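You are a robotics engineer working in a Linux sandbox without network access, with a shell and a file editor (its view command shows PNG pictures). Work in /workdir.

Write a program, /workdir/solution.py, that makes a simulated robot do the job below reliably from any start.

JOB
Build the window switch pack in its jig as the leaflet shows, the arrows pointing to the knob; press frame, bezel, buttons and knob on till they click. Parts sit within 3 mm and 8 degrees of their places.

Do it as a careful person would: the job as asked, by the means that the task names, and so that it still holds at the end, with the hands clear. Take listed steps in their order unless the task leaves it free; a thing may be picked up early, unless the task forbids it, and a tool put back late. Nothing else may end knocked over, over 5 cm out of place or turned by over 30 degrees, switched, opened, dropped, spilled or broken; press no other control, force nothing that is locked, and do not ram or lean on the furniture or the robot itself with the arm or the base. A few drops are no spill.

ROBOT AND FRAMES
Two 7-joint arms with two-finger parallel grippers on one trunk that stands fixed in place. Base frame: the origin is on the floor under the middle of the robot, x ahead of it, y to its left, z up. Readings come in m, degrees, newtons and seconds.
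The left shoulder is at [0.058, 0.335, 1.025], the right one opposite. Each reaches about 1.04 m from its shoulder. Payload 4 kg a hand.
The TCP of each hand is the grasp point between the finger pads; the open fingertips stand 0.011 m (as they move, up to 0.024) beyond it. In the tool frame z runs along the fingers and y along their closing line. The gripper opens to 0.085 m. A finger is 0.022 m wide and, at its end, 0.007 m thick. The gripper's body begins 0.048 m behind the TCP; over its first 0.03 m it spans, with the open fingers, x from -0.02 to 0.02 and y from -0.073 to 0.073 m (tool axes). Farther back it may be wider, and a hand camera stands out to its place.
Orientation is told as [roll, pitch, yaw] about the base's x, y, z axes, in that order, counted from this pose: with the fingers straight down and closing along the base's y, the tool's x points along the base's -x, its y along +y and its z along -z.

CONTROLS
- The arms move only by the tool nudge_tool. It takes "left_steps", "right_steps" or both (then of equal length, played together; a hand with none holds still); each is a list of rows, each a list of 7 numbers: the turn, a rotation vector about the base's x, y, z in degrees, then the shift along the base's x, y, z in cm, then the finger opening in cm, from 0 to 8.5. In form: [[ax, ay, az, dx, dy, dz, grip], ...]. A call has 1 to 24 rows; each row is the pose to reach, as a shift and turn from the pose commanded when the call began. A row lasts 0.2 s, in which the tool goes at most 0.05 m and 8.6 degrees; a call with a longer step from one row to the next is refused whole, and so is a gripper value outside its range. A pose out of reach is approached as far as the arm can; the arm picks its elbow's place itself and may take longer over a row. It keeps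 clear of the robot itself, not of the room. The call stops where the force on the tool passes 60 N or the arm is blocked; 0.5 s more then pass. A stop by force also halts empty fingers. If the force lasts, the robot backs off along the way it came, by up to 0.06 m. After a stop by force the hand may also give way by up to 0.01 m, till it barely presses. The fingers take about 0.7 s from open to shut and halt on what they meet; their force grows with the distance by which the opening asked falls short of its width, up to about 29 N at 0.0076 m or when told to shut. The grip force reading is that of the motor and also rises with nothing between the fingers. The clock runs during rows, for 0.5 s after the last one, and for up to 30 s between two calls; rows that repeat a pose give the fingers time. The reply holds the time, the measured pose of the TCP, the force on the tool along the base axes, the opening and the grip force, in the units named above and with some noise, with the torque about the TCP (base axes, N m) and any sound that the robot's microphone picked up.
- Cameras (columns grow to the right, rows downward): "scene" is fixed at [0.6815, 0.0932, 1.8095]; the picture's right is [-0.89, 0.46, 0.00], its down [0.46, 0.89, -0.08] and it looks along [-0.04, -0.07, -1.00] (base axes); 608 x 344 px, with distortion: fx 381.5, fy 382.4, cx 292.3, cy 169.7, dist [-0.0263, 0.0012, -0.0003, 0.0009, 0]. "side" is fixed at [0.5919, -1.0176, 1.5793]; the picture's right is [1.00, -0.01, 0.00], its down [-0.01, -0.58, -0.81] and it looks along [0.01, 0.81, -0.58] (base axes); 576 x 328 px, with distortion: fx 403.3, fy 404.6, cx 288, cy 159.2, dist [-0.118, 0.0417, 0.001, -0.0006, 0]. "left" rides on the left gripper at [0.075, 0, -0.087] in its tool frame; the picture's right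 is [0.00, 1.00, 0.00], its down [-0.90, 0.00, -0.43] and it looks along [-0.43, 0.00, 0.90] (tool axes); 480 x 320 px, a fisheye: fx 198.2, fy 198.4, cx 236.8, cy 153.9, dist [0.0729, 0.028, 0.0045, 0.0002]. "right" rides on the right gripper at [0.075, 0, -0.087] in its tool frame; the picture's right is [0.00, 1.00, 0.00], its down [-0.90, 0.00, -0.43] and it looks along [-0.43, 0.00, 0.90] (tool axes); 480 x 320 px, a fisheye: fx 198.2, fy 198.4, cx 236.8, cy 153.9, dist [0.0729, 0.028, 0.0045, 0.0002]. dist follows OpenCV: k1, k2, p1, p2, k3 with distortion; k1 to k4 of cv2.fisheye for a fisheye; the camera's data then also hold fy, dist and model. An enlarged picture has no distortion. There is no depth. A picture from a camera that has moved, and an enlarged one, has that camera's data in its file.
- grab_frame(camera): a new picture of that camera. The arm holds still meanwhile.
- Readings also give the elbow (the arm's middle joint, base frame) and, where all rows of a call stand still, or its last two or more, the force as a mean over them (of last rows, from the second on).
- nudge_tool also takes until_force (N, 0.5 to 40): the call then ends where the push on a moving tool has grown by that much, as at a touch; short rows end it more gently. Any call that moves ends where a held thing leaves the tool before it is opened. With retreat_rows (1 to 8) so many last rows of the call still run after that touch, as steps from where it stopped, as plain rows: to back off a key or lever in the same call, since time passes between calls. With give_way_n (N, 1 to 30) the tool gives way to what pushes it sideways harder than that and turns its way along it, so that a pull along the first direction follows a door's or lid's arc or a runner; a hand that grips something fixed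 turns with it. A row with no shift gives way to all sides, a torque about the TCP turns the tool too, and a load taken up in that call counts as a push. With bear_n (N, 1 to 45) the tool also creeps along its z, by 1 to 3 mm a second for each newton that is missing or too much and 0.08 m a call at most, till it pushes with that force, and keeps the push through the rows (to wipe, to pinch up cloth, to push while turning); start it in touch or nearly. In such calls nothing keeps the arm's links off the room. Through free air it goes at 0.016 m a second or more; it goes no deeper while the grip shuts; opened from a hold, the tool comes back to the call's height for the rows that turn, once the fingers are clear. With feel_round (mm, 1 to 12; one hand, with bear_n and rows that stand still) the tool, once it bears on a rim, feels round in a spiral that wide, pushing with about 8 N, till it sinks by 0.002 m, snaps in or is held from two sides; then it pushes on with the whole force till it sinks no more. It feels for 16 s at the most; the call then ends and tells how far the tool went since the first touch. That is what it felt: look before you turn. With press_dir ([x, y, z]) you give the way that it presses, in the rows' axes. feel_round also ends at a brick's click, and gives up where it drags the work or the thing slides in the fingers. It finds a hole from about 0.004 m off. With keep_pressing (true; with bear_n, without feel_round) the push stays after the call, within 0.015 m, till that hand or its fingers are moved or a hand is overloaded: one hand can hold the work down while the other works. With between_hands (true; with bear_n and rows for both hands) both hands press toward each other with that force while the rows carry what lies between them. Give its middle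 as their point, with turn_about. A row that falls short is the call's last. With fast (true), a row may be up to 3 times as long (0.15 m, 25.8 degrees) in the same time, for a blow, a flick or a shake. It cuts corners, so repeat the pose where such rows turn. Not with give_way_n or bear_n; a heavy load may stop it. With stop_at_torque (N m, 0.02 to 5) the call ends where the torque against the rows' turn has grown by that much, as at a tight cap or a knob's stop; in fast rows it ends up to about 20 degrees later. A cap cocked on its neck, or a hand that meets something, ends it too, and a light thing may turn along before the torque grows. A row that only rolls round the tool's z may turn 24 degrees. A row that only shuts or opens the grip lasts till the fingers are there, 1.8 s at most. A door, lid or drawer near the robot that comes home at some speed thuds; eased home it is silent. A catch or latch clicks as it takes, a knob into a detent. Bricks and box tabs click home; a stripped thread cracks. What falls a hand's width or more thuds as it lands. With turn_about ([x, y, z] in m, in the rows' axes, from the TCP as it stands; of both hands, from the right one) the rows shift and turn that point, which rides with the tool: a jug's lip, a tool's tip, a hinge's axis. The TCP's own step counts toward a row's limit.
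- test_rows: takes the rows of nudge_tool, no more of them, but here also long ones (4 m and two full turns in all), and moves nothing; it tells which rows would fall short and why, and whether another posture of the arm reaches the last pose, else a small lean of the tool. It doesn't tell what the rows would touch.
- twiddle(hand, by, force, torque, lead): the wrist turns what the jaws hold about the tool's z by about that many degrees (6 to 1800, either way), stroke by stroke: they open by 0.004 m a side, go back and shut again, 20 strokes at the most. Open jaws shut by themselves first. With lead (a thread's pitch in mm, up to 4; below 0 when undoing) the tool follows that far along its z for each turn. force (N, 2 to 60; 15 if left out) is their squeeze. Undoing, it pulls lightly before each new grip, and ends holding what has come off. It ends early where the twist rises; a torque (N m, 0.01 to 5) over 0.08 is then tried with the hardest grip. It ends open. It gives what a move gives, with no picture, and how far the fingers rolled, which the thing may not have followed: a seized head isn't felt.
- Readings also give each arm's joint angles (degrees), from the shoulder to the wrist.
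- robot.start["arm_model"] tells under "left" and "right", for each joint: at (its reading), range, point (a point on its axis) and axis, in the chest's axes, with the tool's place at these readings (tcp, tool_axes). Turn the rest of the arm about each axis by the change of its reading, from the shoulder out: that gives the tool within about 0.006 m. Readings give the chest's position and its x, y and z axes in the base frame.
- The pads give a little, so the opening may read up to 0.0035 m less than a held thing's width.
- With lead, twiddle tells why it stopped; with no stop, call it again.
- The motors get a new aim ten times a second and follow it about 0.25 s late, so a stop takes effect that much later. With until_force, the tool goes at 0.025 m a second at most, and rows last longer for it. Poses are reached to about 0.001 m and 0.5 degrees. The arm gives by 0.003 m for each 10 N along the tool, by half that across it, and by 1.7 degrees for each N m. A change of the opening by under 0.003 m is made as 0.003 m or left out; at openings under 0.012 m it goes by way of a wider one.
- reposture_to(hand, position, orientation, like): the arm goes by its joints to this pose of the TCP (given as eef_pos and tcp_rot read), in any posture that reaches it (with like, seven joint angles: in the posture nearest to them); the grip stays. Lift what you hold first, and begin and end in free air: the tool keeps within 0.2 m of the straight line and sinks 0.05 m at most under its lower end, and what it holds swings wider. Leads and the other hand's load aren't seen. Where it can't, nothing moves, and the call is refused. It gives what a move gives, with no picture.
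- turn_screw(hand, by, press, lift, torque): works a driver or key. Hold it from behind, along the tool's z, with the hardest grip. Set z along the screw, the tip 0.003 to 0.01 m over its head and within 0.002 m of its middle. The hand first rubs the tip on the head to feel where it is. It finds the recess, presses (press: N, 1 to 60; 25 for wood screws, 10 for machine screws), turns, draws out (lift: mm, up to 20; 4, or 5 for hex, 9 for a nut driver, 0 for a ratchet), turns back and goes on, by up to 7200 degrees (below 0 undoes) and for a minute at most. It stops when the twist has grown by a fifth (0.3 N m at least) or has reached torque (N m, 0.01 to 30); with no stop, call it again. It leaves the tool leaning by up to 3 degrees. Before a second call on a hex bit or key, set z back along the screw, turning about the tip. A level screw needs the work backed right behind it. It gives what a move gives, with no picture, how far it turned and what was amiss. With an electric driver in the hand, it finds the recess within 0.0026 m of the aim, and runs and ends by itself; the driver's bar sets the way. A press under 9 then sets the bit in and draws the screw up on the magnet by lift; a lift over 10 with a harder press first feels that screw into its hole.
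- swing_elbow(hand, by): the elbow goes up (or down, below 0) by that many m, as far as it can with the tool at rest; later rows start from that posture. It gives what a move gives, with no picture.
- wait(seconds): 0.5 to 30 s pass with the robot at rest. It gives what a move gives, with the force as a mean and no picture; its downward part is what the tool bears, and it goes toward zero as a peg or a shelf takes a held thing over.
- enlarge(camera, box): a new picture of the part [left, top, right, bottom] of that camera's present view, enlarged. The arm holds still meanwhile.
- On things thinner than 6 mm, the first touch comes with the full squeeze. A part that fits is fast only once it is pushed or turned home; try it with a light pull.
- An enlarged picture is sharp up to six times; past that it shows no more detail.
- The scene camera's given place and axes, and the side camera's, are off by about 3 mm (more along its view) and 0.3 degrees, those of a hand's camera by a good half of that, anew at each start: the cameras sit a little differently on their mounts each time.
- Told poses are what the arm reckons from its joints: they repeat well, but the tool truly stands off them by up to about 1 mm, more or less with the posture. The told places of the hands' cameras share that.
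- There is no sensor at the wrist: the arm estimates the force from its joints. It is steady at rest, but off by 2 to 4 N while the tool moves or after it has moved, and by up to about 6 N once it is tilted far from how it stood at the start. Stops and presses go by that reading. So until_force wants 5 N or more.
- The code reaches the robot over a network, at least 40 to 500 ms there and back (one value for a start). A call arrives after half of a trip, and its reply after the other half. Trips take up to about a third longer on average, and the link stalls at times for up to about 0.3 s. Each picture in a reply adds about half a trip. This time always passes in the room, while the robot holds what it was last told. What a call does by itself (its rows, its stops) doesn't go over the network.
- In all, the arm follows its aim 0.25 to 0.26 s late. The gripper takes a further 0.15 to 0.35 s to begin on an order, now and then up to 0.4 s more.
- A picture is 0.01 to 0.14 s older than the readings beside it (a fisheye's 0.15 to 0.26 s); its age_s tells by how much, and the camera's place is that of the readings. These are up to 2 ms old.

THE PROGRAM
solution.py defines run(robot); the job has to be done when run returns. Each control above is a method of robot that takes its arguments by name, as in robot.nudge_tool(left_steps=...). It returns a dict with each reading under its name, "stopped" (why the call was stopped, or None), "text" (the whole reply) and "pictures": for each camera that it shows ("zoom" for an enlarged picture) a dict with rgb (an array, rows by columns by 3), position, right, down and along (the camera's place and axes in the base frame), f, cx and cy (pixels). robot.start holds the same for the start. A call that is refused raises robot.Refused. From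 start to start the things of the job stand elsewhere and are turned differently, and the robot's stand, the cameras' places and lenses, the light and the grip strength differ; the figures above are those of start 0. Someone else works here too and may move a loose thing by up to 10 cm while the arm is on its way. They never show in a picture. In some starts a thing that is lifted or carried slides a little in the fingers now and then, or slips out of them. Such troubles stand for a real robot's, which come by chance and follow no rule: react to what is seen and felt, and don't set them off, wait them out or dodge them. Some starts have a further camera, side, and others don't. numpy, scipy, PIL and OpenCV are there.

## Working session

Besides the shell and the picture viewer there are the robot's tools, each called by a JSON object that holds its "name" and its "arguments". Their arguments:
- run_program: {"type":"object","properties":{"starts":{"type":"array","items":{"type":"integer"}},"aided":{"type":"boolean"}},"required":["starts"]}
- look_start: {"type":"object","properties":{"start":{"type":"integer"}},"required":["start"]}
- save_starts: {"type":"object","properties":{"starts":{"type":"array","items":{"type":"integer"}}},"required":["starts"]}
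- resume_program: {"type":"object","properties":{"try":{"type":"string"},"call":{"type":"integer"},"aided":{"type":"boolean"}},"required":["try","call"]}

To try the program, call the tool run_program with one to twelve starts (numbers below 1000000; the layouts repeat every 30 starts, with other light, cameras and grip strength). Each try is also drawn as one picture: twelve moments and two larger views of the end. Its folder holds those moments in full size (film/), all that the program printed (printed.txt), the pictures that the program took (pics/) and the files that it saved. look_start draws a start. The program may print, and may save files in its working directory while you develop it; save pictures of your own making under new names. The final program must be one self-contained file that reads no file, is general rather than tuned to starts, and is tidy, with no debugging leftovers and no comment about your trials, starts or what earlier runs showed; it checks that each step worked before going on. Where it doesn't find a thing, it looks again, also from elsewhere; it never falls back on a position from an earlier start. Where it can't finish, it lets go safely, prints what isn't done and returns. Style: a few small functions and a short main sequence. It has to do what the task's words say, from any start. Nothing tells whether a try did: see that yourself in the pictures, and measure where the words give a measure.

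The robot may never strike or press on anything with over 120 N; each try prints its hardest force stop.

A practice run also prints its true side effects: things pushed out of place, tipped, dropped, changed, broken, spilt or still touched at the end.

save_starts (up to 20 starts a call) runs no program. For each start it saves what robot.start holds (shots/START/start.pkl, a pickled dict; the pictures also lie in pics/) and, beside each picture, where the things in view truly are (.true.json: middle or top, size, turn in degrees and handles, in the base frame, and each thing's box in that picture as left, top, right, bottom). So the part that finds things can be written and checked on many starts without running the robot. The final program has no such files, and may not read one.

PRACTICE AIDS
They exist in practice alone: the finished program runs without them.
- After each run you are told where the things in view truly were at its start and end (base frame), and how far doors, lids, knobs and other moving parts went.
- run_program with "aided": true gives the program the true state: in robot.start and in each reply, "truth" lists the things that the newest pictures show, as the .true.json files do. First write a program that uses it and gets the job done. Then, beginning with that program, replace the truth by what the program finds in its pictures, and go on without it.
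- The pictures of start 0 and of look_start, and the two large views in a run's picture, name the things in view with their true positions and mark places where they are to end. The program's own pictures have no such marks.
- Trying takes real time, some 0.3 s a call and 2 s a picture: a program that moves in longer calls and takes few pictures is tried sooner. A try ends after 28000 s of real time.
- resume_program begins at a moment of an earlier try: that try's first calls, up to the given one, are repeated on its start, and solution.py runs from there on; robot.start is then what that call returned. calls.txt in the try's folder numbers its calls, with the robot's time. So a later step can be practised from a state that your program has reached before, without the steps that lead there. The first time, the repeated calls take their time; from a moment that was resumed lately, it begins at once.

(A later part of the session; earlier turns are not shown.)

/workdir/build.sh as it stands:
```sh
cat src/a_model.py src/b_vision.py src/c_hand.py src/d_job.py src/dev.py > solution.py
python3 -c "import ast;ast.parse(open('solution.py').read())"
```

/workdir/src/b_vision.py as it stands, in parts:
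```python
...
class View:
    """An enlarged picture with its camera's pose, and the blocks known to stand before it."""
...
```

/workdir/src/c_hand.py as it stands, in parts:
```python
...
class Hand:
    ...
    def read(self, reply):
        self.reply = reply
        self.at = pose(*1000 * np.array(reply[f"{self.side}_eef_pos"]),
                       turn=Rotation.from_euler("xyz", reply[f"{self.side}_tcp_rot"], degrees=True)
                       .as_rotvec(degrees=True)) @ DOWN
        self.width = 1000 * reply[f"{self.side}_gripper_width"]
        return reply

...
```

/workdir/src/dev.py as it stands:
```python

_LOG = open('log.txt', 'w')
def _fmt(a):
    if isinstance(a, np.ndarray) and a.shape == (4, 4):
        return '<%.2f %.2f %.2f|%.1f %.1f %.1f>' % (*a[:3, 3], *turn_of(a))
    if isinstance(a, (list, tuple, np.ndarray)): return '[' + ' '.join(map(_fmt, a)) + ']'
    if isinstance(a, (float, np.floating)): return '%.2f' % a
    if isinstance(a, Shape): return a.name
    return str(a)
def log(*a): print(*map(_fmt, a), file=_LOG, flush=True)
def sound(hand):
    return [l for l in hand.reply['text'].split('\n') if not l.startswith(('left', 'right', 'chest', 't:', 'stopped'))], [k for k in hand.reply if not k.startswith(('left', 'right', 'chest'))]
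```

{"name": "run_program", "arguments": {"starts": [0]}}

```text
start 0: the program crashed; ended at 24 s after 14 calls; force stops 0; side effects: none; picture: runs/009_start0/film.png
truly, at the start (base frame, m): black base shell middle [0.816, 0.245, 0.734], turned -87.0 degrees; green circuit board middle [0.735, 0.226, 0.74], turned -100.0 degrees; grey keypad middle [0.656, 0.241, 0.737], turned -100.0 degrees; yellow pusher middle [0.577, 0.352, 0.736], turned -95.0 degrees; yellow pusher middle [0.574, 0.322, 0.736], turned -95.0 degrees; yellow pusher middle [0.572, 0.292, 0.736], turned -95.0 degrees; yellow pusher middle [0.569, 0.262, 0.736], turned -95.0 degrees; yellow pusher middle [0.567, 0.232, 0.736], turned -95.0 degrees; yellow pusher middle [0.565, 0.202, 0.736], turned -95.0 degrees; white guide frame middle [0.69, -0.187, 0.741], turned -109.0 degrees; silver bezel middle [0.792, -0.182, 0.726], turned -94.0 degrees; red lock button middle [0.536, -0.108, 0.73], turned -55.0 degrees; green unlock button middle [0.529, -0.181, 0.73], turned -93.0 degrees; black window button middle [0.657, 0.038, 0.73], turned -57.0 degrees; black window button middle [0.568, 0.092, 0.73], turned -48.0 degrees; black window button middle [0.591, -0.021, 0.73], turned -115.0 degrees
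truly, at the end (base frame, m): black base shell middle [0.816, 0.245, 0.734], turned -87.0 degrees; green circuit board middle [0.735, 0.226, 0.74], turned -100.0 degrees; grey keypad middle [0.656, 0.241, 0.737], turned -100.0 degrees; yellow pusher middle [0.577, 0.352, 0.736], turned -95.0 degrees; yellow pusher middle [0.574, 0.322, 0.736], turned -95.0 degrees; white guide frame middle [0.69, -0.187, 0.741], turned -109.0 degrees; silver bezel middle [0.792, -0.182, 0.726], turned -94.0 degrees; red lock button middle [0.536, -0.108, 0.73], turned -55.0 degrees; green unlock button middle [0.529, -0.181, 0.73], turned -93.0 degrees; black window button middle [0.657, 0.038, 0.73], turned -57.0 degrees; black window button middle [0.568, 0.092, 0.73], turned -48.0 degrees; black window button middle [0.591, -0.021, 0.73], turned -115.0 degrees; black window button middle [0.584, -0.092, 0.73], turned -81.0 degrees; round mirror knob middle [0.543, -0.238, 0.728], turned -87.0 degrees; board rest middle [0.696, 0.234, 0.727], turned -100.0 degrees; pusher holder middle [0.571, 0.277, 0.726], turned -95.0 degrees
Traceback (most recent call last):
  File "solution.py", line 549, in run
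    calibrate(h, jig)
    ~~~~~~~~~^^^^^^^^
  File "solution.py", line 523, in calibrate
    view = hand.look(jig, 250, 110, 16)
  File "solution.py", line 480, in look
    self.read(self.robot.enlarge(camera=self.side, box=[int(n) for n in (*low, *high)]))
    ~~~~~~~~~^^^^^^^^^^^^^^^^^^^^^^^^^^^^^^^^^^^^^^^^^^^^^^^^^^^^^^^^^^^^^^^^^^^^^^^^^^^
  File "solution.py", line 409, in read
    self.at = pose(*1000 * np.array(reply[f"{self.side}_eef_pos"]),
                                    ~~~~~^^^^^^^^^^^^^^^^^^^^^^^^
KeyError: 'right_eef_pos'
```

```bash
cd /workdir; d=$(ls -d runs/* | tail -1); cat $d/log.txt | cut -c1-300
```

```text
(no output)
```

```bash
cd /workdir; python3 - <<'E'
s=open('/workdir/src/c_hand.py').read()
s=s.replace('''        self.read(self.robot.enlarge(camera=self.side, box=[int(n) for n in (*low, *high)]))
        return View(self.reply["pictures"]["zoom"],''','''        reply = self.robot.enlarge(camera=self.side, box=[int(n) for n in (*low, *high)])
        return View(reply["pictures"]["zoom"],''')
open('/workdir/src/c_hand.py','w').write(s)
E
sh build.sh
```

```text
(no output)
```

{"name": "run_program", "arguments": {"starts": [0]}}

```text
start 0: the program ran to its end; ended at 235 s after 144 calls; force stops 0; side effects: none; picture: runs/010_start0/film.png
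truly, at the start (base frame, m): black base shell middle [0.816, 0.245, 0.734], turned -87.0 degrees; green circuit board middle [0.735, 0.226, 0.74], turned -100.0 degrees; grey keypad middle [0.656, 0.241, 0.737], turned -100.0 degrees; yellow pusher middle [0.577, 0.352, 0.736], turned -95.0 degrees; yellow pusher middle [0.574, 0.322, 0.736], turned -95.0 degrees; yellow pusher middle [0.572, 0.292, 0.736], turned -95.0 degrees; yellow pusher middle [0.569, 0.262, 0.736], turned -95.0 degrees; yellow pusher middle [0.567, 0.232, 0.736], turned -95.0 degrees; yellow pusher middle [0.565, 0.202, 0.736], turned -95.0 degrees; white guide frame middle [0.69, -0.187, 0.741], turned -109.0 degrees; silver bezel middle [0.792, -0.182, 0.726], turned -94.0 degrees; red lock button middle [0.536, -0.108, 0.73], turned -55.0 degrees; green unlock button middle [0.529, -0.181, 0.73], turned -93.0 degrees; black window button middle [0.657, 0.038, 0.73], turned -57.0 degrees; black window button middle [0.568, 0.092, 0.73], turned -48.0 degrees; black window button middle [0.591, -0.021, 0.73], turned -115.0 degrees
truly, at the end (base frame, m): black base shell middle [0.715, 0.038, 0.744], turned -90.0 degrees; green circuit board middle [0.716, 0.044, 0.752], turned -90.0 degrees; grey keypad middle [0.716, 0.065, 0.751], turned -90.0 degrees; yellow pusher middle [0.577, 0.352, 0.736], turned -95.0 degrees; yellow pusher middle [0.574, 0.322, 0.736], turned -95.0 degrees; yellow pusher middle [0.572, 0.292, 0.736], turned -95.0 degrees; yellow pusher middle [0.569, 0.262, 0.736], turned -95.0 degrees; yellow pusher middle [0.567, 0.232, 0.736], turned -95.0 degrees; yellow pusher middle [0.565, 0.202, 0.736], turned -95.0 degrees; white guide frame middle [0.716, 0.045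, 0.762], turned -90.0 degrees; silver bezel middle [0.792, -0.182, 0.726], turned -94.0 degrees; red lock button middle [0.536, -0.108, 0.73], turned -55.0 degrees; green unlock button middle [0.529, -0.181, 0.73], turned -93.0 degrees; black window button middle [0.657, 0.038, 0.73], turned -57.0 degrees; black window button middle [0.568, 0.092, 0.73], turned -48.0 degrees; black window button middle [0.591, -0.021, 0.73], turned -115.0 degrees
```

```bash
cd /workdir; d=$(ls -d runs/* | tail -1); cat $d/log.txt | cut -c1-300
```

```text
cal 0 25 <715.78 39.34 720.77|-0.0 -0.0 -90.0>
cal -75 30 <714.50 40.66 721.08|-0.0 -0.0 -90.0>
cal -35 50 <714.38 39.93 721.55|-0.0 -0.0 -90.0>
cal 0 15 <716.05 39.71 720.67|-0.1 0.0 -90.0>
cal 35 45 <715.31 38.84 721.69|-0.0 0.0 -90.0>
mount [0.73 -0.30 1.69 -0.37 -0.06 -0.07 0.17 -1.20 -1.54 0.07] <714.59 39.16 719.23|-0.0 -0.0 -89.9> [0.92 0.95 0.90 0.91 0.92]
    <0.26 -0.03 -0.12|-0.0 -0.0 0.0>
    <-0.10 0.09 0.01|-0.0 -0.0 0.0>
    <-0.08 -0.21 0.05|0.0 -0.0 0.1>
    <-0.12 -0.02 0.04|-0.0 0.0 0.0>
    <0.26 0.04 0.23|-0.0 0.0 -0.1>
cal 0 25 <713.21 37.47 721.83|-0.1 0.0 -90.0>
cal -75 30 <712.08 41.95 721.51|-0.0 0.1 -90.0>
cal -35 50 <711.59 39.21 720.85|0.1 0.0 -90.0>
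cal 0 10 <713.81 37.28 722.98|-0.1 0.1 -90.0>
cal 35 45 <714.37 36.66 721.23|-0.0 0.0 -90.0>
mount [-1.87 -0.64 2.11 0.31 -0.15 -0.34 -2.66 1.78 -1.79 0.36] <714.99 40.12 720.03|-0.1 0.0 -89.7> [0.93 0.91 0.83 0.92 0.91]
    <0.06 0.07 -0.34|-0.0 -0.0 -0.0>
    <-0.29 0.01 -0.39|-0.0 -0.0 0.1>
    <0.43 0.06 -0.13|0.0 0.0 0.0>
    <0.16 0.08 0.34|-0.0 0.0 -0.0>
    <-0.19 -0.02 -0.08|0.0 0.0 -0.0>
shell found [[<0.94 0.96 0.02|-0.0 -0.0 -0.1> 0.90]]
down None [0.70 0.40] 603.32
grip 9.90 29.00 [0.10 -0.80 1.20]
in hand [[<0.77 0.18 0.08|-1.1 -0.0 0.2> 0.90]] 9.90 573.38
hover <-0.03 -0.03 7.90|-0.2 0.1 -0.2>
put <1.08 0.24 -0.85|0.1 0.1 0.0> [-1.00 -1.10 6.50] None [[] [stopped text t pictures]]
rests [[<0.42 -0.49 -2.18|-0.3 0.0 0.0> 0.81]]
circuit board found [[<-0.75 0.80 -0.01|-0.0 -0.0 0.0> 0.99]]
down None [1.04 0.49] 699.58
grip 43.20 27.80 [-3.10 1.30 0.80]
in hand [[<0.22 0.32 -0.32|0.7 -0.1 -0.0> 0.95]] 43.20 677.79
hover <-0.21 -0.13 13.69|0.1 -0.2 0.1>
put <-0.08 0.55 2.19|0.0 0.0 0.1> [-2.70 0.70 -1.10] stopped in row 10 (left hand): the force on the tool changed by as muc [[] [stopped text t stopped in row 10 (left hand) pictures]]
rests [[<0.88 0.19 14.66|-0.1 -0.3 -0.2> 0.94]]
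keypad found [[<-1.33 0.16 -0.03|-0.0 -0.0 -0.0> 0.99]]
down None [0.85 0.49] 622.09
grip 32.10 3.40 [-0.40 2.10 0.60]
in hand [[<0.79 -0.52 0.56|1.4 0.9 0.6> 0.50]] 31.50 673.94
hover <-0.41 0.16 14.06|0.1 -0.1 0.0>
put <0.25 -0.04 3.45|0.1 0.0 0.0> [-1.80 1.20 -0.20] stopped in row 11 (left hand): the force on the tool changed by as muc [[] [stopped text t stopped in row 11 (left hand) pictures]]
rests [[<-20.05 0.77 16.28|-0.1 -0.2 0.1> 0.98]]
guide frame found [[<0.32 -1.70 0.05|0.0 0.0 -0.3> 0.87]]
down None [0.99 0.24] 576.34
grip 50.70 28.70 [-0.40 -1.00 3.80]
in hand [[<-0.15 -0.31 1.33|0.2 -0.2 -0.1> 0.95]] 50.70 691.66
hover <-0.19 -0.32 22.21|-0.2 0.1 -0.0>
put <-0.29 0.71 0.69|0.2 -0.1 0.0> [-2.90 -1.20 8.00] None [[] [stopped text t pictures]]
press <-0.40 0.71 10.81|0.2 0.1 0.0> [-1.30 -1.30 2.50] stopped in row 8 (right hand): the force on the tool changed by as muc [[] [stopped text t stopped in row 8 (right hand) pictures]]
press <-0.10 0.61 10.81|0.2 0.1 0.0> [-1.50 -1.00 1.80] stopped in row 9 (right hand): the force on the tool changed by as muc [[] [stopped text t stopped in row 9 (right hand) pictures]]
press <-0.10 0.61 10.81|0.2 0.1 0.0> [-1.40 -0.70 1.30] stopped in row 9 (right hand): the force on the tool changed by as muc [[] [stopped text t stopped in row 9 (right hand) pictures]]
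press <-0.20 0.61 10.81|0.2 0.1 0.0> [-2.00 -0.50 0.80] stopped in row 9 (right hand): the force on the tool changed by as muc [[] [stopped text t stopped in row 9 (right hand) pictures]]
rests [[<0.27 0.57 10.76|0.1 -0.3 0.1> 0.88]]
```

```bash
cd /workdir && cat build.sh && wc -l src/* && cat src/a_model.py
```

```text
cat src/a_model.py src/b_vision.py src/c_hand.py src/d_job.py src/dev.py > solution.py
python3 -c "import ast;ast.parse(open('solution.py').read())"
  136 src/a_model.py
  220 src/b_vision.py
  131 src/c_hand.py
  123 src/d_job.py
   12 src/dev.py
  622 total
"""Builds the window switch pack in its jig.

Lengths are in mm and angles in degrees.  A pose is a 4 x 4 matrix.  A part's own frame
lies in the middle of its underside, with x toward the knob's end of the pack and z up.
"""
from dataclasses import dataclass

import cv2
import numpy as np
from scipy import fft
from scipy.spatial.transform import Rotation

BENCH_Z = 720.0                 # first guess; each hand measures it at the jig
WORK_AREA = (480, 960, -340, 430)
ROWS = (-58, -20, 18)           # the switches' places along the pack
SIDES = (11.5, -11.5)
SWITCHES = [(x, y) for x in ROWS for y in SIDES]


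# ---------------------------------------------------------------- poses

def pose(x=0.0, y=0.0, z=0.0, yaw=0.0, turn=None):
    """A shift with a turn about z, or with the rotation vector `turn`."""
    T = np.eye(4)
    T[:3, :3] = Rotation.from_rotvec((0, 0, yaw) if turn is None else turn, degrees=True).as_matrix()
    T[:3, 3] = x, y, z
    return T


def apply(T, points):
    return np.asarray(points, float) @ T[:3, :3].T + T[:3, 3]


def inv(T):
    return np.linalg.inv(T)


def yaw_of(T):
    return np.degrees(np.arctan2(T[1, 0], T[0, 0]))


def turn_of(T):
    return Rotation.from_matrix(T[:3, :3]).as_rotvec(degrees=True)


def up(T, height):
    return pose(z=height) @ T


def apart(A, B):
    """Level distance between two poses."""
    return np.linalg.norm(A[:2, 3] - B[:2, 3])


# ---------------------------------------------------------------- the things' shapes

def line(a, b, step=3.0):
    """Points along an edge, each with the edge's direction."""
    a, b = np.array(a, float), np.array(b, float)
    length = np.linalg.norm(b - a)
    count = max(2, round(length / step))
    share = (np.arange(count)[:, None] + 0.7) / (count + 0.4)
    return np.hstack([a + share * (b - a), np.tile((b - a) / length, (count, 1))])


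def outline(corners, z, step=3.0):
    ends = corners[1:] + corners[:1]
    return np.vstack([line((*a, z), (*b, z), step) for a, b in zip(corners, ends)])


def rect(x, y, z, length, width, step=3.0):
    signs = ((-1, -1), (1, -1), (1, 1), (-1, 1))
    return outline([(x + i * length / 2, y + j * width / 2) for i, j in signs], z, step)


def circle(x, y, z, radius, count=12):
    a = np.arange(count) * 2 * np.pi / count
    return np.stack([x + radius * np.cos(a), y + radius * np.sin(a), 0 * a + z, -np.sin(a), np.cos(a), 0 * a], 1)


def block(x, y, length, width, bottom, top):
    return np.array([(x - length / 2, y - width / 2, bottom), (x + length / 2, y + width / 2, top)])


@dataclass(eq=False)
class Shape:
    name: str
    top: float          # height of the face that carries most of its edges
    edges: list         # visible edges, as points with directions
    solids: list        # blocks that hide other edges and stand in the fingers' way
    repeat: int = 360   # it looks the same again after this turn; 0 if it is round
    colour: str = None
    rest: float = 0.0   # height at which it is supplied, over the bench

    def __post_init__(self):
        self.edges = np.vstack(self.edges)
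        self.size = np.linalg.norm(self.edges[:, :2], axis=1).max()
        self.small = self.size < 20


BOLTS = [(x, y) for x in (-97, 97) for y in (-28, 28)]
JIG = Shape("jig", 16.3, [
    rect(0, 0, 16.3, 212.5, 75, 4), rect(1.15, 0, 16.3, 165.9, 49.7, 4),
    *[rect(76.5, y, 15.8, 12.4, 9.6) for y in (-18.5, 18.5)], *[circle(*b, 18.8, 4.35) for b in BOLTS],
], [block(0, 0, 212.5, 75, 0, 15.5), *[block(*b, 8, 8, 0, 20) for b in BOLTS]])
RACK = Shape("rack", 12.7, [rect(0, 0, 12.7, 179, 27.7)], [block(0, 0, 179, 27.7, 0, 12.7)], 180, "black")
SHELL = Shape("shell", 16, [
    outline([(75, 13), (75, 23), (-75, 23), (-75, -23), (75, -23), (75, -13)], 16)[:-9],
    rect(82, 0, 14, 14, 26)[:-9], rect(-57.5, 0, 16, 27, 39), rect(-20, 0, 16, 28.4, 39), rect(32.8, 0, 16, 58.2, 39),
], [block(0, 0, 150, 46, 0, 16), block(82, 0, 14, 26, 0, 14), *[block(x, 0, 5, 5, 16, 28) for x in (-39, -1, 68)]])
BOARD = Shape("circuit board", 1.9, [
    rect(0, 0, 1.9, 144, 43, 4), rect(44.2, 0, 12.7, 17.6, 16),
    *[circle(x, y, 1.9, 4.45) for x in (-57.5, -20.5, 16.5) for y in (-11.2, 11.2)],
    *[circle(x, 0, 1.9, 3.55) for x in (-40, -2, 67)],
], [block(0, 0, 144, 43, 0, 1.9), block(44.2, 0, 17.6, 16, 0, 12.7)], rest=14)
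KEYPAD = Shape("keypad", 2.2, [
    rect(0, 0, 2.2, 96, 40), *[circle(x + 20, y, 6.4, 4.4, 8) for x, y in SWITCHES],
    *[circle(x, 0, 2.2, 3.4, 16) for x in (-19, 19)],
], [block(0, 0, 96, 40, 0, 2.2)], 180, rest=14)
FRAME = Shape("guide frame", 22.6, [
    rect(0, 0, 22.6, 155, 51), *[circle(*s, 31.4, 4.7, 16) for s in SWITCHES],
    *[rect(*s, 32.2, 13.5, 13.5, 5) for s in SWITCHES],
], [block(0, 0, 155, 51, 0, 22.6), *[block(*s, 13.5, 13.5, 0, 30.5) for s in SWITCHES], block(56, 0, 10, 10, 0, 41.6)])
BEZEL = Shape("bezel", 12.3, [
    rect(0, 0, 12.3, 159.7, 55.8), *[rect(x, 0, 12.3, 23.9, 43.5) for x in ROWS], circle(56, 0, 12.3, 7.55, 20),
], [block(0, 0, 160, 56, 0, 12.3)])
PUSHER = Shape("pusher", 26.6, [circle(0, 0, 26.6, 4.5, 24)], [block(0, 0, 8, 8, 0, 26.6)], 0, "yellow", 3)
CAP = [rect(0, 0, 21, 19.7, 16.6, 2.5)], [block(0, 0, 22, 19, 0, 21)]
RING = [rect(0, 0, 21, 8.56, 8.56, 1.2), rect(0, 0, 21, 5.6, 5.6, 1.2)]
GREEN = Shape("green button", 21, CAP[0] + RING, CAP[1], 180, "green")
RED = Shape("red button", 21, CAP[0] + RING, CAP[1], 180, "red")
ARROW = Shape("window button", 21, CAP[0] + [
    outline([(6.3, 0), (-0.85, 5.7), (-0.85, 2.1), (-6.5, 2.1), (-6.5, -2.1), (-0.85, -2.1), (-0.85, -5.7)], 21, 0.9),
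], CAP[1], 360, "black")
KNOB = Shape("knob", 16, [circle(0, 0, 16, 7, 32), circle(0, 0, 16, 9.6, 24)], [block(0, 0, 21, 21, 0, 16)], 0, "black")
```

```bash
cd /workdir && cat src/b_vision.py
```

```text
# ---------------------------------------------------------------- seeing

def lens(picture, points):
    """Pixels of points (mm) in a camera's whole, distorted picture."""
    axes = np.array([picture["right"], picture["down"], picture["along"]])
    rays = ((np.reshape(points, (-1, 3)) - 1000 * picture["position"]) @ axes.T)[None]
    K = np.array([[picture["f"], 0, picture["cx"]], [0, picture.get("fy", picture["f"]), picture["cy"]], [0, 0, 1]])
    project = cv2.fisheye.projectPoints if picture.get("model") == "fisheye" else cv2.projectPoints
    return project(rays, np.zeros(3), np.zeros(3), K, np.array(picture.get("dist", [0.0] * 5)))[0].reshape(-1, 2)


class View:
    """An enlarged picture with its camera's pose, and the blocks known to stand before it."""

    def __init__(self, picture, mount=np.eye(4), blocks=()):
        self.told = pose(*1000 * picture["position"])
        self.told[:3, :3] = np.array([picture["right"], picture["down"], picture["along"]]).T
        self.camera = self.told @ mount
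        self.f, self.centre = picture["f"], np.array([picture["cx"], picture["cy"]]) - 0.5
        self.rgb = picture["rgb"]
        self.tone = cv2.GaussianBlur(np.sqrt(255 * self.rgb.astype(np.float32)), (0, 0), 0.7)
        self.blocks = list(blocks)

    def pixels(self, points):
        rays = apply(inv(self.camera), points)
        return self.f * rays[..., :2] / np.maximum(rays[..., 2:], 1) + self.centre

    def inside(self, pixels, margin=3):
        return np.all((pixels > margin) & (pixels < np.array(self.rgb.shape[1::-1]) - 1 - margin), -1)

    def sample(self, pixels, image=None):
        at = np.float32(pixels)
        return cv2.remap(self.tone if image is None else image, at[..., 0], at[..., 1], cv2.INTER_LINEAR,
                         borderMode=cv2.BORDER_REPLICATE)

    def scale(self, point):
        """Size of a pixel at this point, in mm."""
        return apply(inv(self.camera), point)[2] / self.f

    def sees(self, points, blocks=()):
        free = self.inside(self.pixels(points))
        for T, (low, high) in [*self.blocks, *blocks]:
            start, eye = apply(inv(T), points), apply(inv(T), self.camera[:3, 3])
            way = eye - start + 1e-9
            a, b = (low - start) / way, (high - start) / way
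            enter, leave = np.minimum(a, b).max(1), np.maximum(a, b).min(1)
            free &= ~((enter < leave) & (leave * np.linalg.norm(way, axis=1) > 1.5) & (enter < 1))
        return free

    def colours(self, points):
        return colour_of(self.sample(self.pixels(points)[None], self.rgb)[0])


def colour_of(rgb):
    """The colour's name for each pixel."""
    hue, vivid, light = cv2.cvtColor(rgb.reshape(1, -1, 3), cv2.COLOR_RGB2HSV)[0].T.astype(int)
    tinted = vivid * light > 255 * 28
    tests = [tinted & (hue >= 90) & (hue < 125) & (light > 75), tinted & (hue >= 40) & (hue < 90),
             tinted & (vivid > 110) & (hue >= 11) & (hue < 40), tinted & (vivid > 90) & ((hue < 11) | (hue > 150)),
             light < 125]
    return np.select(tests, ["blue", "green", "yellow", "red", "black"], "pale").reshape(rgb.shape[:-1])


def placed(shape, T):
    return [(T, solid) for solid in shape.solids]


def visible_edges(view, shape, T):
    return shape.edges[view.sees(apply(T, shape.edges[:, :3]), placed(shape, T))]


def trace(view, edges, T, span):
    """Looks across each model edge, `span` pixels either way, for the picture's own edge.

    Gives the pixels found, the directions searched, and where something was found.
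    """
    at = view.pixels(apply(T, edges[:, :3]))
    along = view.pixels(apply(T, edges[:, :3] + 0.1 * edges[:, 3:])) - at
    along /= np.linalg.norm(along, axis=1, keepdims=True)
    across = along[:, ::-1] * (1, -1)
    steps = np.arange(-span - 1, span + 1.01, 0.25)
    strips = [view.sample(at[:, None] + steps[:, None] * across[:, None] + k * along[:, None]) for k in (-1.5, 0, 1.5)]
    profile = sum(strips) / 3
    slope, steps = np.linalg.norm(profile[:, 4:] - profile[:, :-4], axis=2), steps[2:-2]
    sideways = np.linalg.norm(strips[2] - strips[0], axis=2)[:, 3:-3] / 3
    middle = slope[:, 1:-1]
    peak = (middle >= slope[:, 2:]) & (middle > slope[:, :-2]) & (middle > 2.5) & (middle > 1.8 * sideways)
    merit = peak * np.minimum(middle, 25) ** 0.7 * np.exp(-(steps[1:-1] / span) ** 2)
    row, best = np.arange(len(at)), merit.argmax(1) + 1
    a, b, c = (slope[row, best + k] for k in (-1, 0, 1))
    offset = steps[best] + 0.25 * np.clip((a - c) / np.minimum(2 * (a - 2 * b + c), -1e-6), -1, 1)
    return at + offset[:, None] * across, across, merit.max(1) > 0


def adjust(arrange, freedom, spans):
    """Fits the numbers from which arrange(numbers) lays out [(view, shape, pose)] to the pictures.

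    `freedom` tells how far each number may be expected to lie from zero.
    """
    freedom = np.array(freedom, float)
    numbers = np.zeros(len(freedom))
    for span in spans:
        layout = arrange(numbers)
        edges = [visible_edges(*item) for item in layout]
        if sum(map(len, edges)) < 6:
            break
        traces = [trace(view, e, T, span) if len(e) else None for (view, _, T), e in zip(layout, edges)]

        def misfit(trial):
            return np.concatenate([((view.pixels(apply(T, e[:, :3])) - t[0]) * t[1]).sum(1)[t[2]]
                                   for (view, _, T), e, t in zip(arrange(trial), edges, traces) if t])

        error = misfit(numbers)
        J = np.stack([(misfit(numbers + 0.01 * unit) - error) / 0.01 for unit in np.eye(len(numbers))], 1)
        step = np.zeros(len(numbers))
        for _ in range(10):
            weight = 2 / (1 + (4 * (error + J @ step) / span) ** 2)
            step = np.linalg.solve(J.T @ (J * weight[:, None]) + np.diag(freedom ** -2),
                                   -J.T @ (weight * error) - numbers / freedom ** 2)
        numbers += step
    return numbers


def nudged(T, numbers, pivot=0.0):
    """T after a small shift and turn about a point `pivot` over its origin."""
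    return T @ pose(z=pivot) @ pose(*numbers[:3], turn=numbers[3:6]) @ pose(z=-pivot)


FLAT = (3, 3, 0.05, 0.02, 0.02, 5)      # freedom of a thing that stands at a known height
LOOSE = (3, 3, 3, 3, 3, 3)


def fit(view, shape, T, freedom=FLAT, spans=(4, 3, 2, 1.5)):
    """Refines a thing's pose; gives it with the share of its edges that the picture bears out."""
    freedom = (*freedom[:5], freedom[5] if shape.repeat else 0.01)
    numbers = adjust(lambda n: [(view, shape, nudged(T, n, shape.top))], freedom, spans)
    T = nudged(T, numbers, shape.top)
    return T, support(view, shape, T)


def support(view, shape, T):
    edges = visible_edges(view, shape, T)
    if len(edges) < 0.25 * len(shape.edges):
        return 0.0
    found, _, any_edge = trace(view, edges, T, 2)
    near = np.linalg.norm(found - view.pixels(apply(T, edges[:, :3])), axis=1) < max(1.0, 0.4 / view.scale(T[:3, 3]))
    return np.mean(any_edge & near) * right_colour(view, shape, T)


def right_colour(view, shape, T):
    if shape.colour is None:
        return True
    radius = {PUSHER: 2.5, KNOB: 9.2, RACK: 9}.get(shape, 7.2)
    return np.mean(view.colours(apply(T, circle(0, 0, shape.top, radius, 24)[:, :3])) == shape.colour) > (0.15 if shape is KNOB else 0.5)


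def candidates(view, shape, about, reach, turn, count):
    """Likely poses within `reach` (x, y) and `turn` of `about`, by the directions of the picture's edges."""
    grain = max(view.scale(about[:3, 3]), np.max(reach) / 700, 0.3 if shape.small else 0.9)
    half = ((np.ones(2) * reach + shape.size + 10) / grain).astype(int)
    x, y = np.meshgrid(*[grain * np.arange(-h, h + 1) for h in half])
    pixels = view.pixels(apply(about, np.dstack([x, y, 0 * x + shape.top])))
    blur = max(0.3, 0.45 * grain / view.scale(about[:3, 3]))
    plan = view.sample(pixels, cv2.GaussianBlur(view.tone, (0, 0), blur))
    slope = cv2.Sobel(plan, -1, 1, 0, scale=0.125) + 1j * cv2.Sobel(plan, -1, 0, 1, scale=0.125)
    field = (slope ** 2).sum(2) / ((abs(slope) ** 2).sum(2) + 20) * view.inside(pixels)
    size = [fft.next_fast_len(n) for n in field.shape]
    spectrum = fft.fft2(field.astype(np.complex64), size)
    eye = apply(inv(about), view.camera[:3, 3])
    edges = shape.edges if np.max(reach) < 150 else shape.edges[abs(shape.edges[:, 2] - shape.top) < 3]
    turn, pitch = min(turn, shape.repeat / 2), np.degrees(1.8 * grain / shape.size)
    allowed = (abs(x) <= (np.ones(2) * reach)[0]) & (abs(y) <= (np.ones(2) * reach)[1])
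    peaks = []
    for yaw in np.linspace(-turn, turn, 2 * int(np.ceil(turn / pitch)) + 1):
        points = apply(pose(yaw=yaw), edges[:, :3])
        points = eye + (points - eye) * (eye[2] - shape.top) / (eye[2] - points[:, 2:])
        column, row = np.round(points[:, :2] / grain).astype(int).T
        stamp = np.zeros(size, np.complex64)
        np.add.at(stamp, (row, column), -((edges[:, 3] + 1j * edges[:, 4]) * np.exp(1j * np.radians(yaw))) ** 2)
        score = fft.ifft2(spectrum * fft.fft2(stamp).conj()).real[:x.shape[0], :x.shape[1]] * allowed
        tops = np.flatnonzero((score == cv2.dilate(score, np.ones((9, 9)))) & (score > 0.15 * len(edges)))
        peaks += [(score.flat[k], x.flat[k], y.flat[k], yaw) for k in tops[np.argsort(-score.flat[tops])[:count]]]
    chosen = []
    for _, *peak in sorted(peaks, reverse=True):
        if all(np.hypot(peak[0] - c[0], peak[1] - c[1]) > 3 or abs(peak[2] - c[2]) > 20 for c in chosen):
            chosen.append(peak)
            if len(chosen) == count:
                break
    return [about @ pose(x, y, 0, yaw) for x, y, yaw in chosen]


def find(view, shape, about, reach, turn=180, freedom=FLAT, count=6, least=0.5):
    """The poses near `about` in which the picture shows this shape, each with its support, best first."""
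    fits = [fit(view, shape, T, freedom) for T in candidates(view, shape, about, reach, turn, count)
            if right_colour(view, shape, T)]
    found = []
    for T, share in sorted(fits, key=lambda f: -f[1]):
        if share >= least and all(apart(T, other) > (8 if shape.small else 25) for other, _ in found):
            found.append((T, share))
    return found


def stitch(tiles):
    """One wide picture from several enlargements of a fixed camera."""
    f = tiles[0]["f"]
    boxes = [np.array([(-t["cx"], -t["cy"]), (t["rgb"].shape[1] - t["cx"], t["rgb"].shape[0] - t["cy"])]) * f / t["f"]
             for t in tiles]
    low, high = np.min(boxes, (0, 1)), np.max(boxes, (0, 1))
    size = tuple(int(n) for n in high - low)
    total = np.zeros((size[1], size[0], 4), np.float32)
    for tile, box in zip(tiles, boxes):
        zoom, (rows, columns) = f / tile["f"], tile["rgb"].shape[:2]
        weight = np.outer(np.bartlett(rows), np.bartlett(columns))[..., None] ** 2
        shift = box[0] - low + (zoom - 1) / 2
        layer = np.float32(np.dstack([tile["rgb"] * weight, weight]))
        total += cv2.warpAffine(layer, np.array([[zoom, 0, shift[0]], [0, zoom, shift[1]]]), size)
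    rgb = np.uint8(np.clip(total[..., :3] / np.maximum(total[..., 3:], 1e-12), 0, 255))
    return dict(tiles[0], rgb=rgb, cx=-low[0], cy=-low[1])
```

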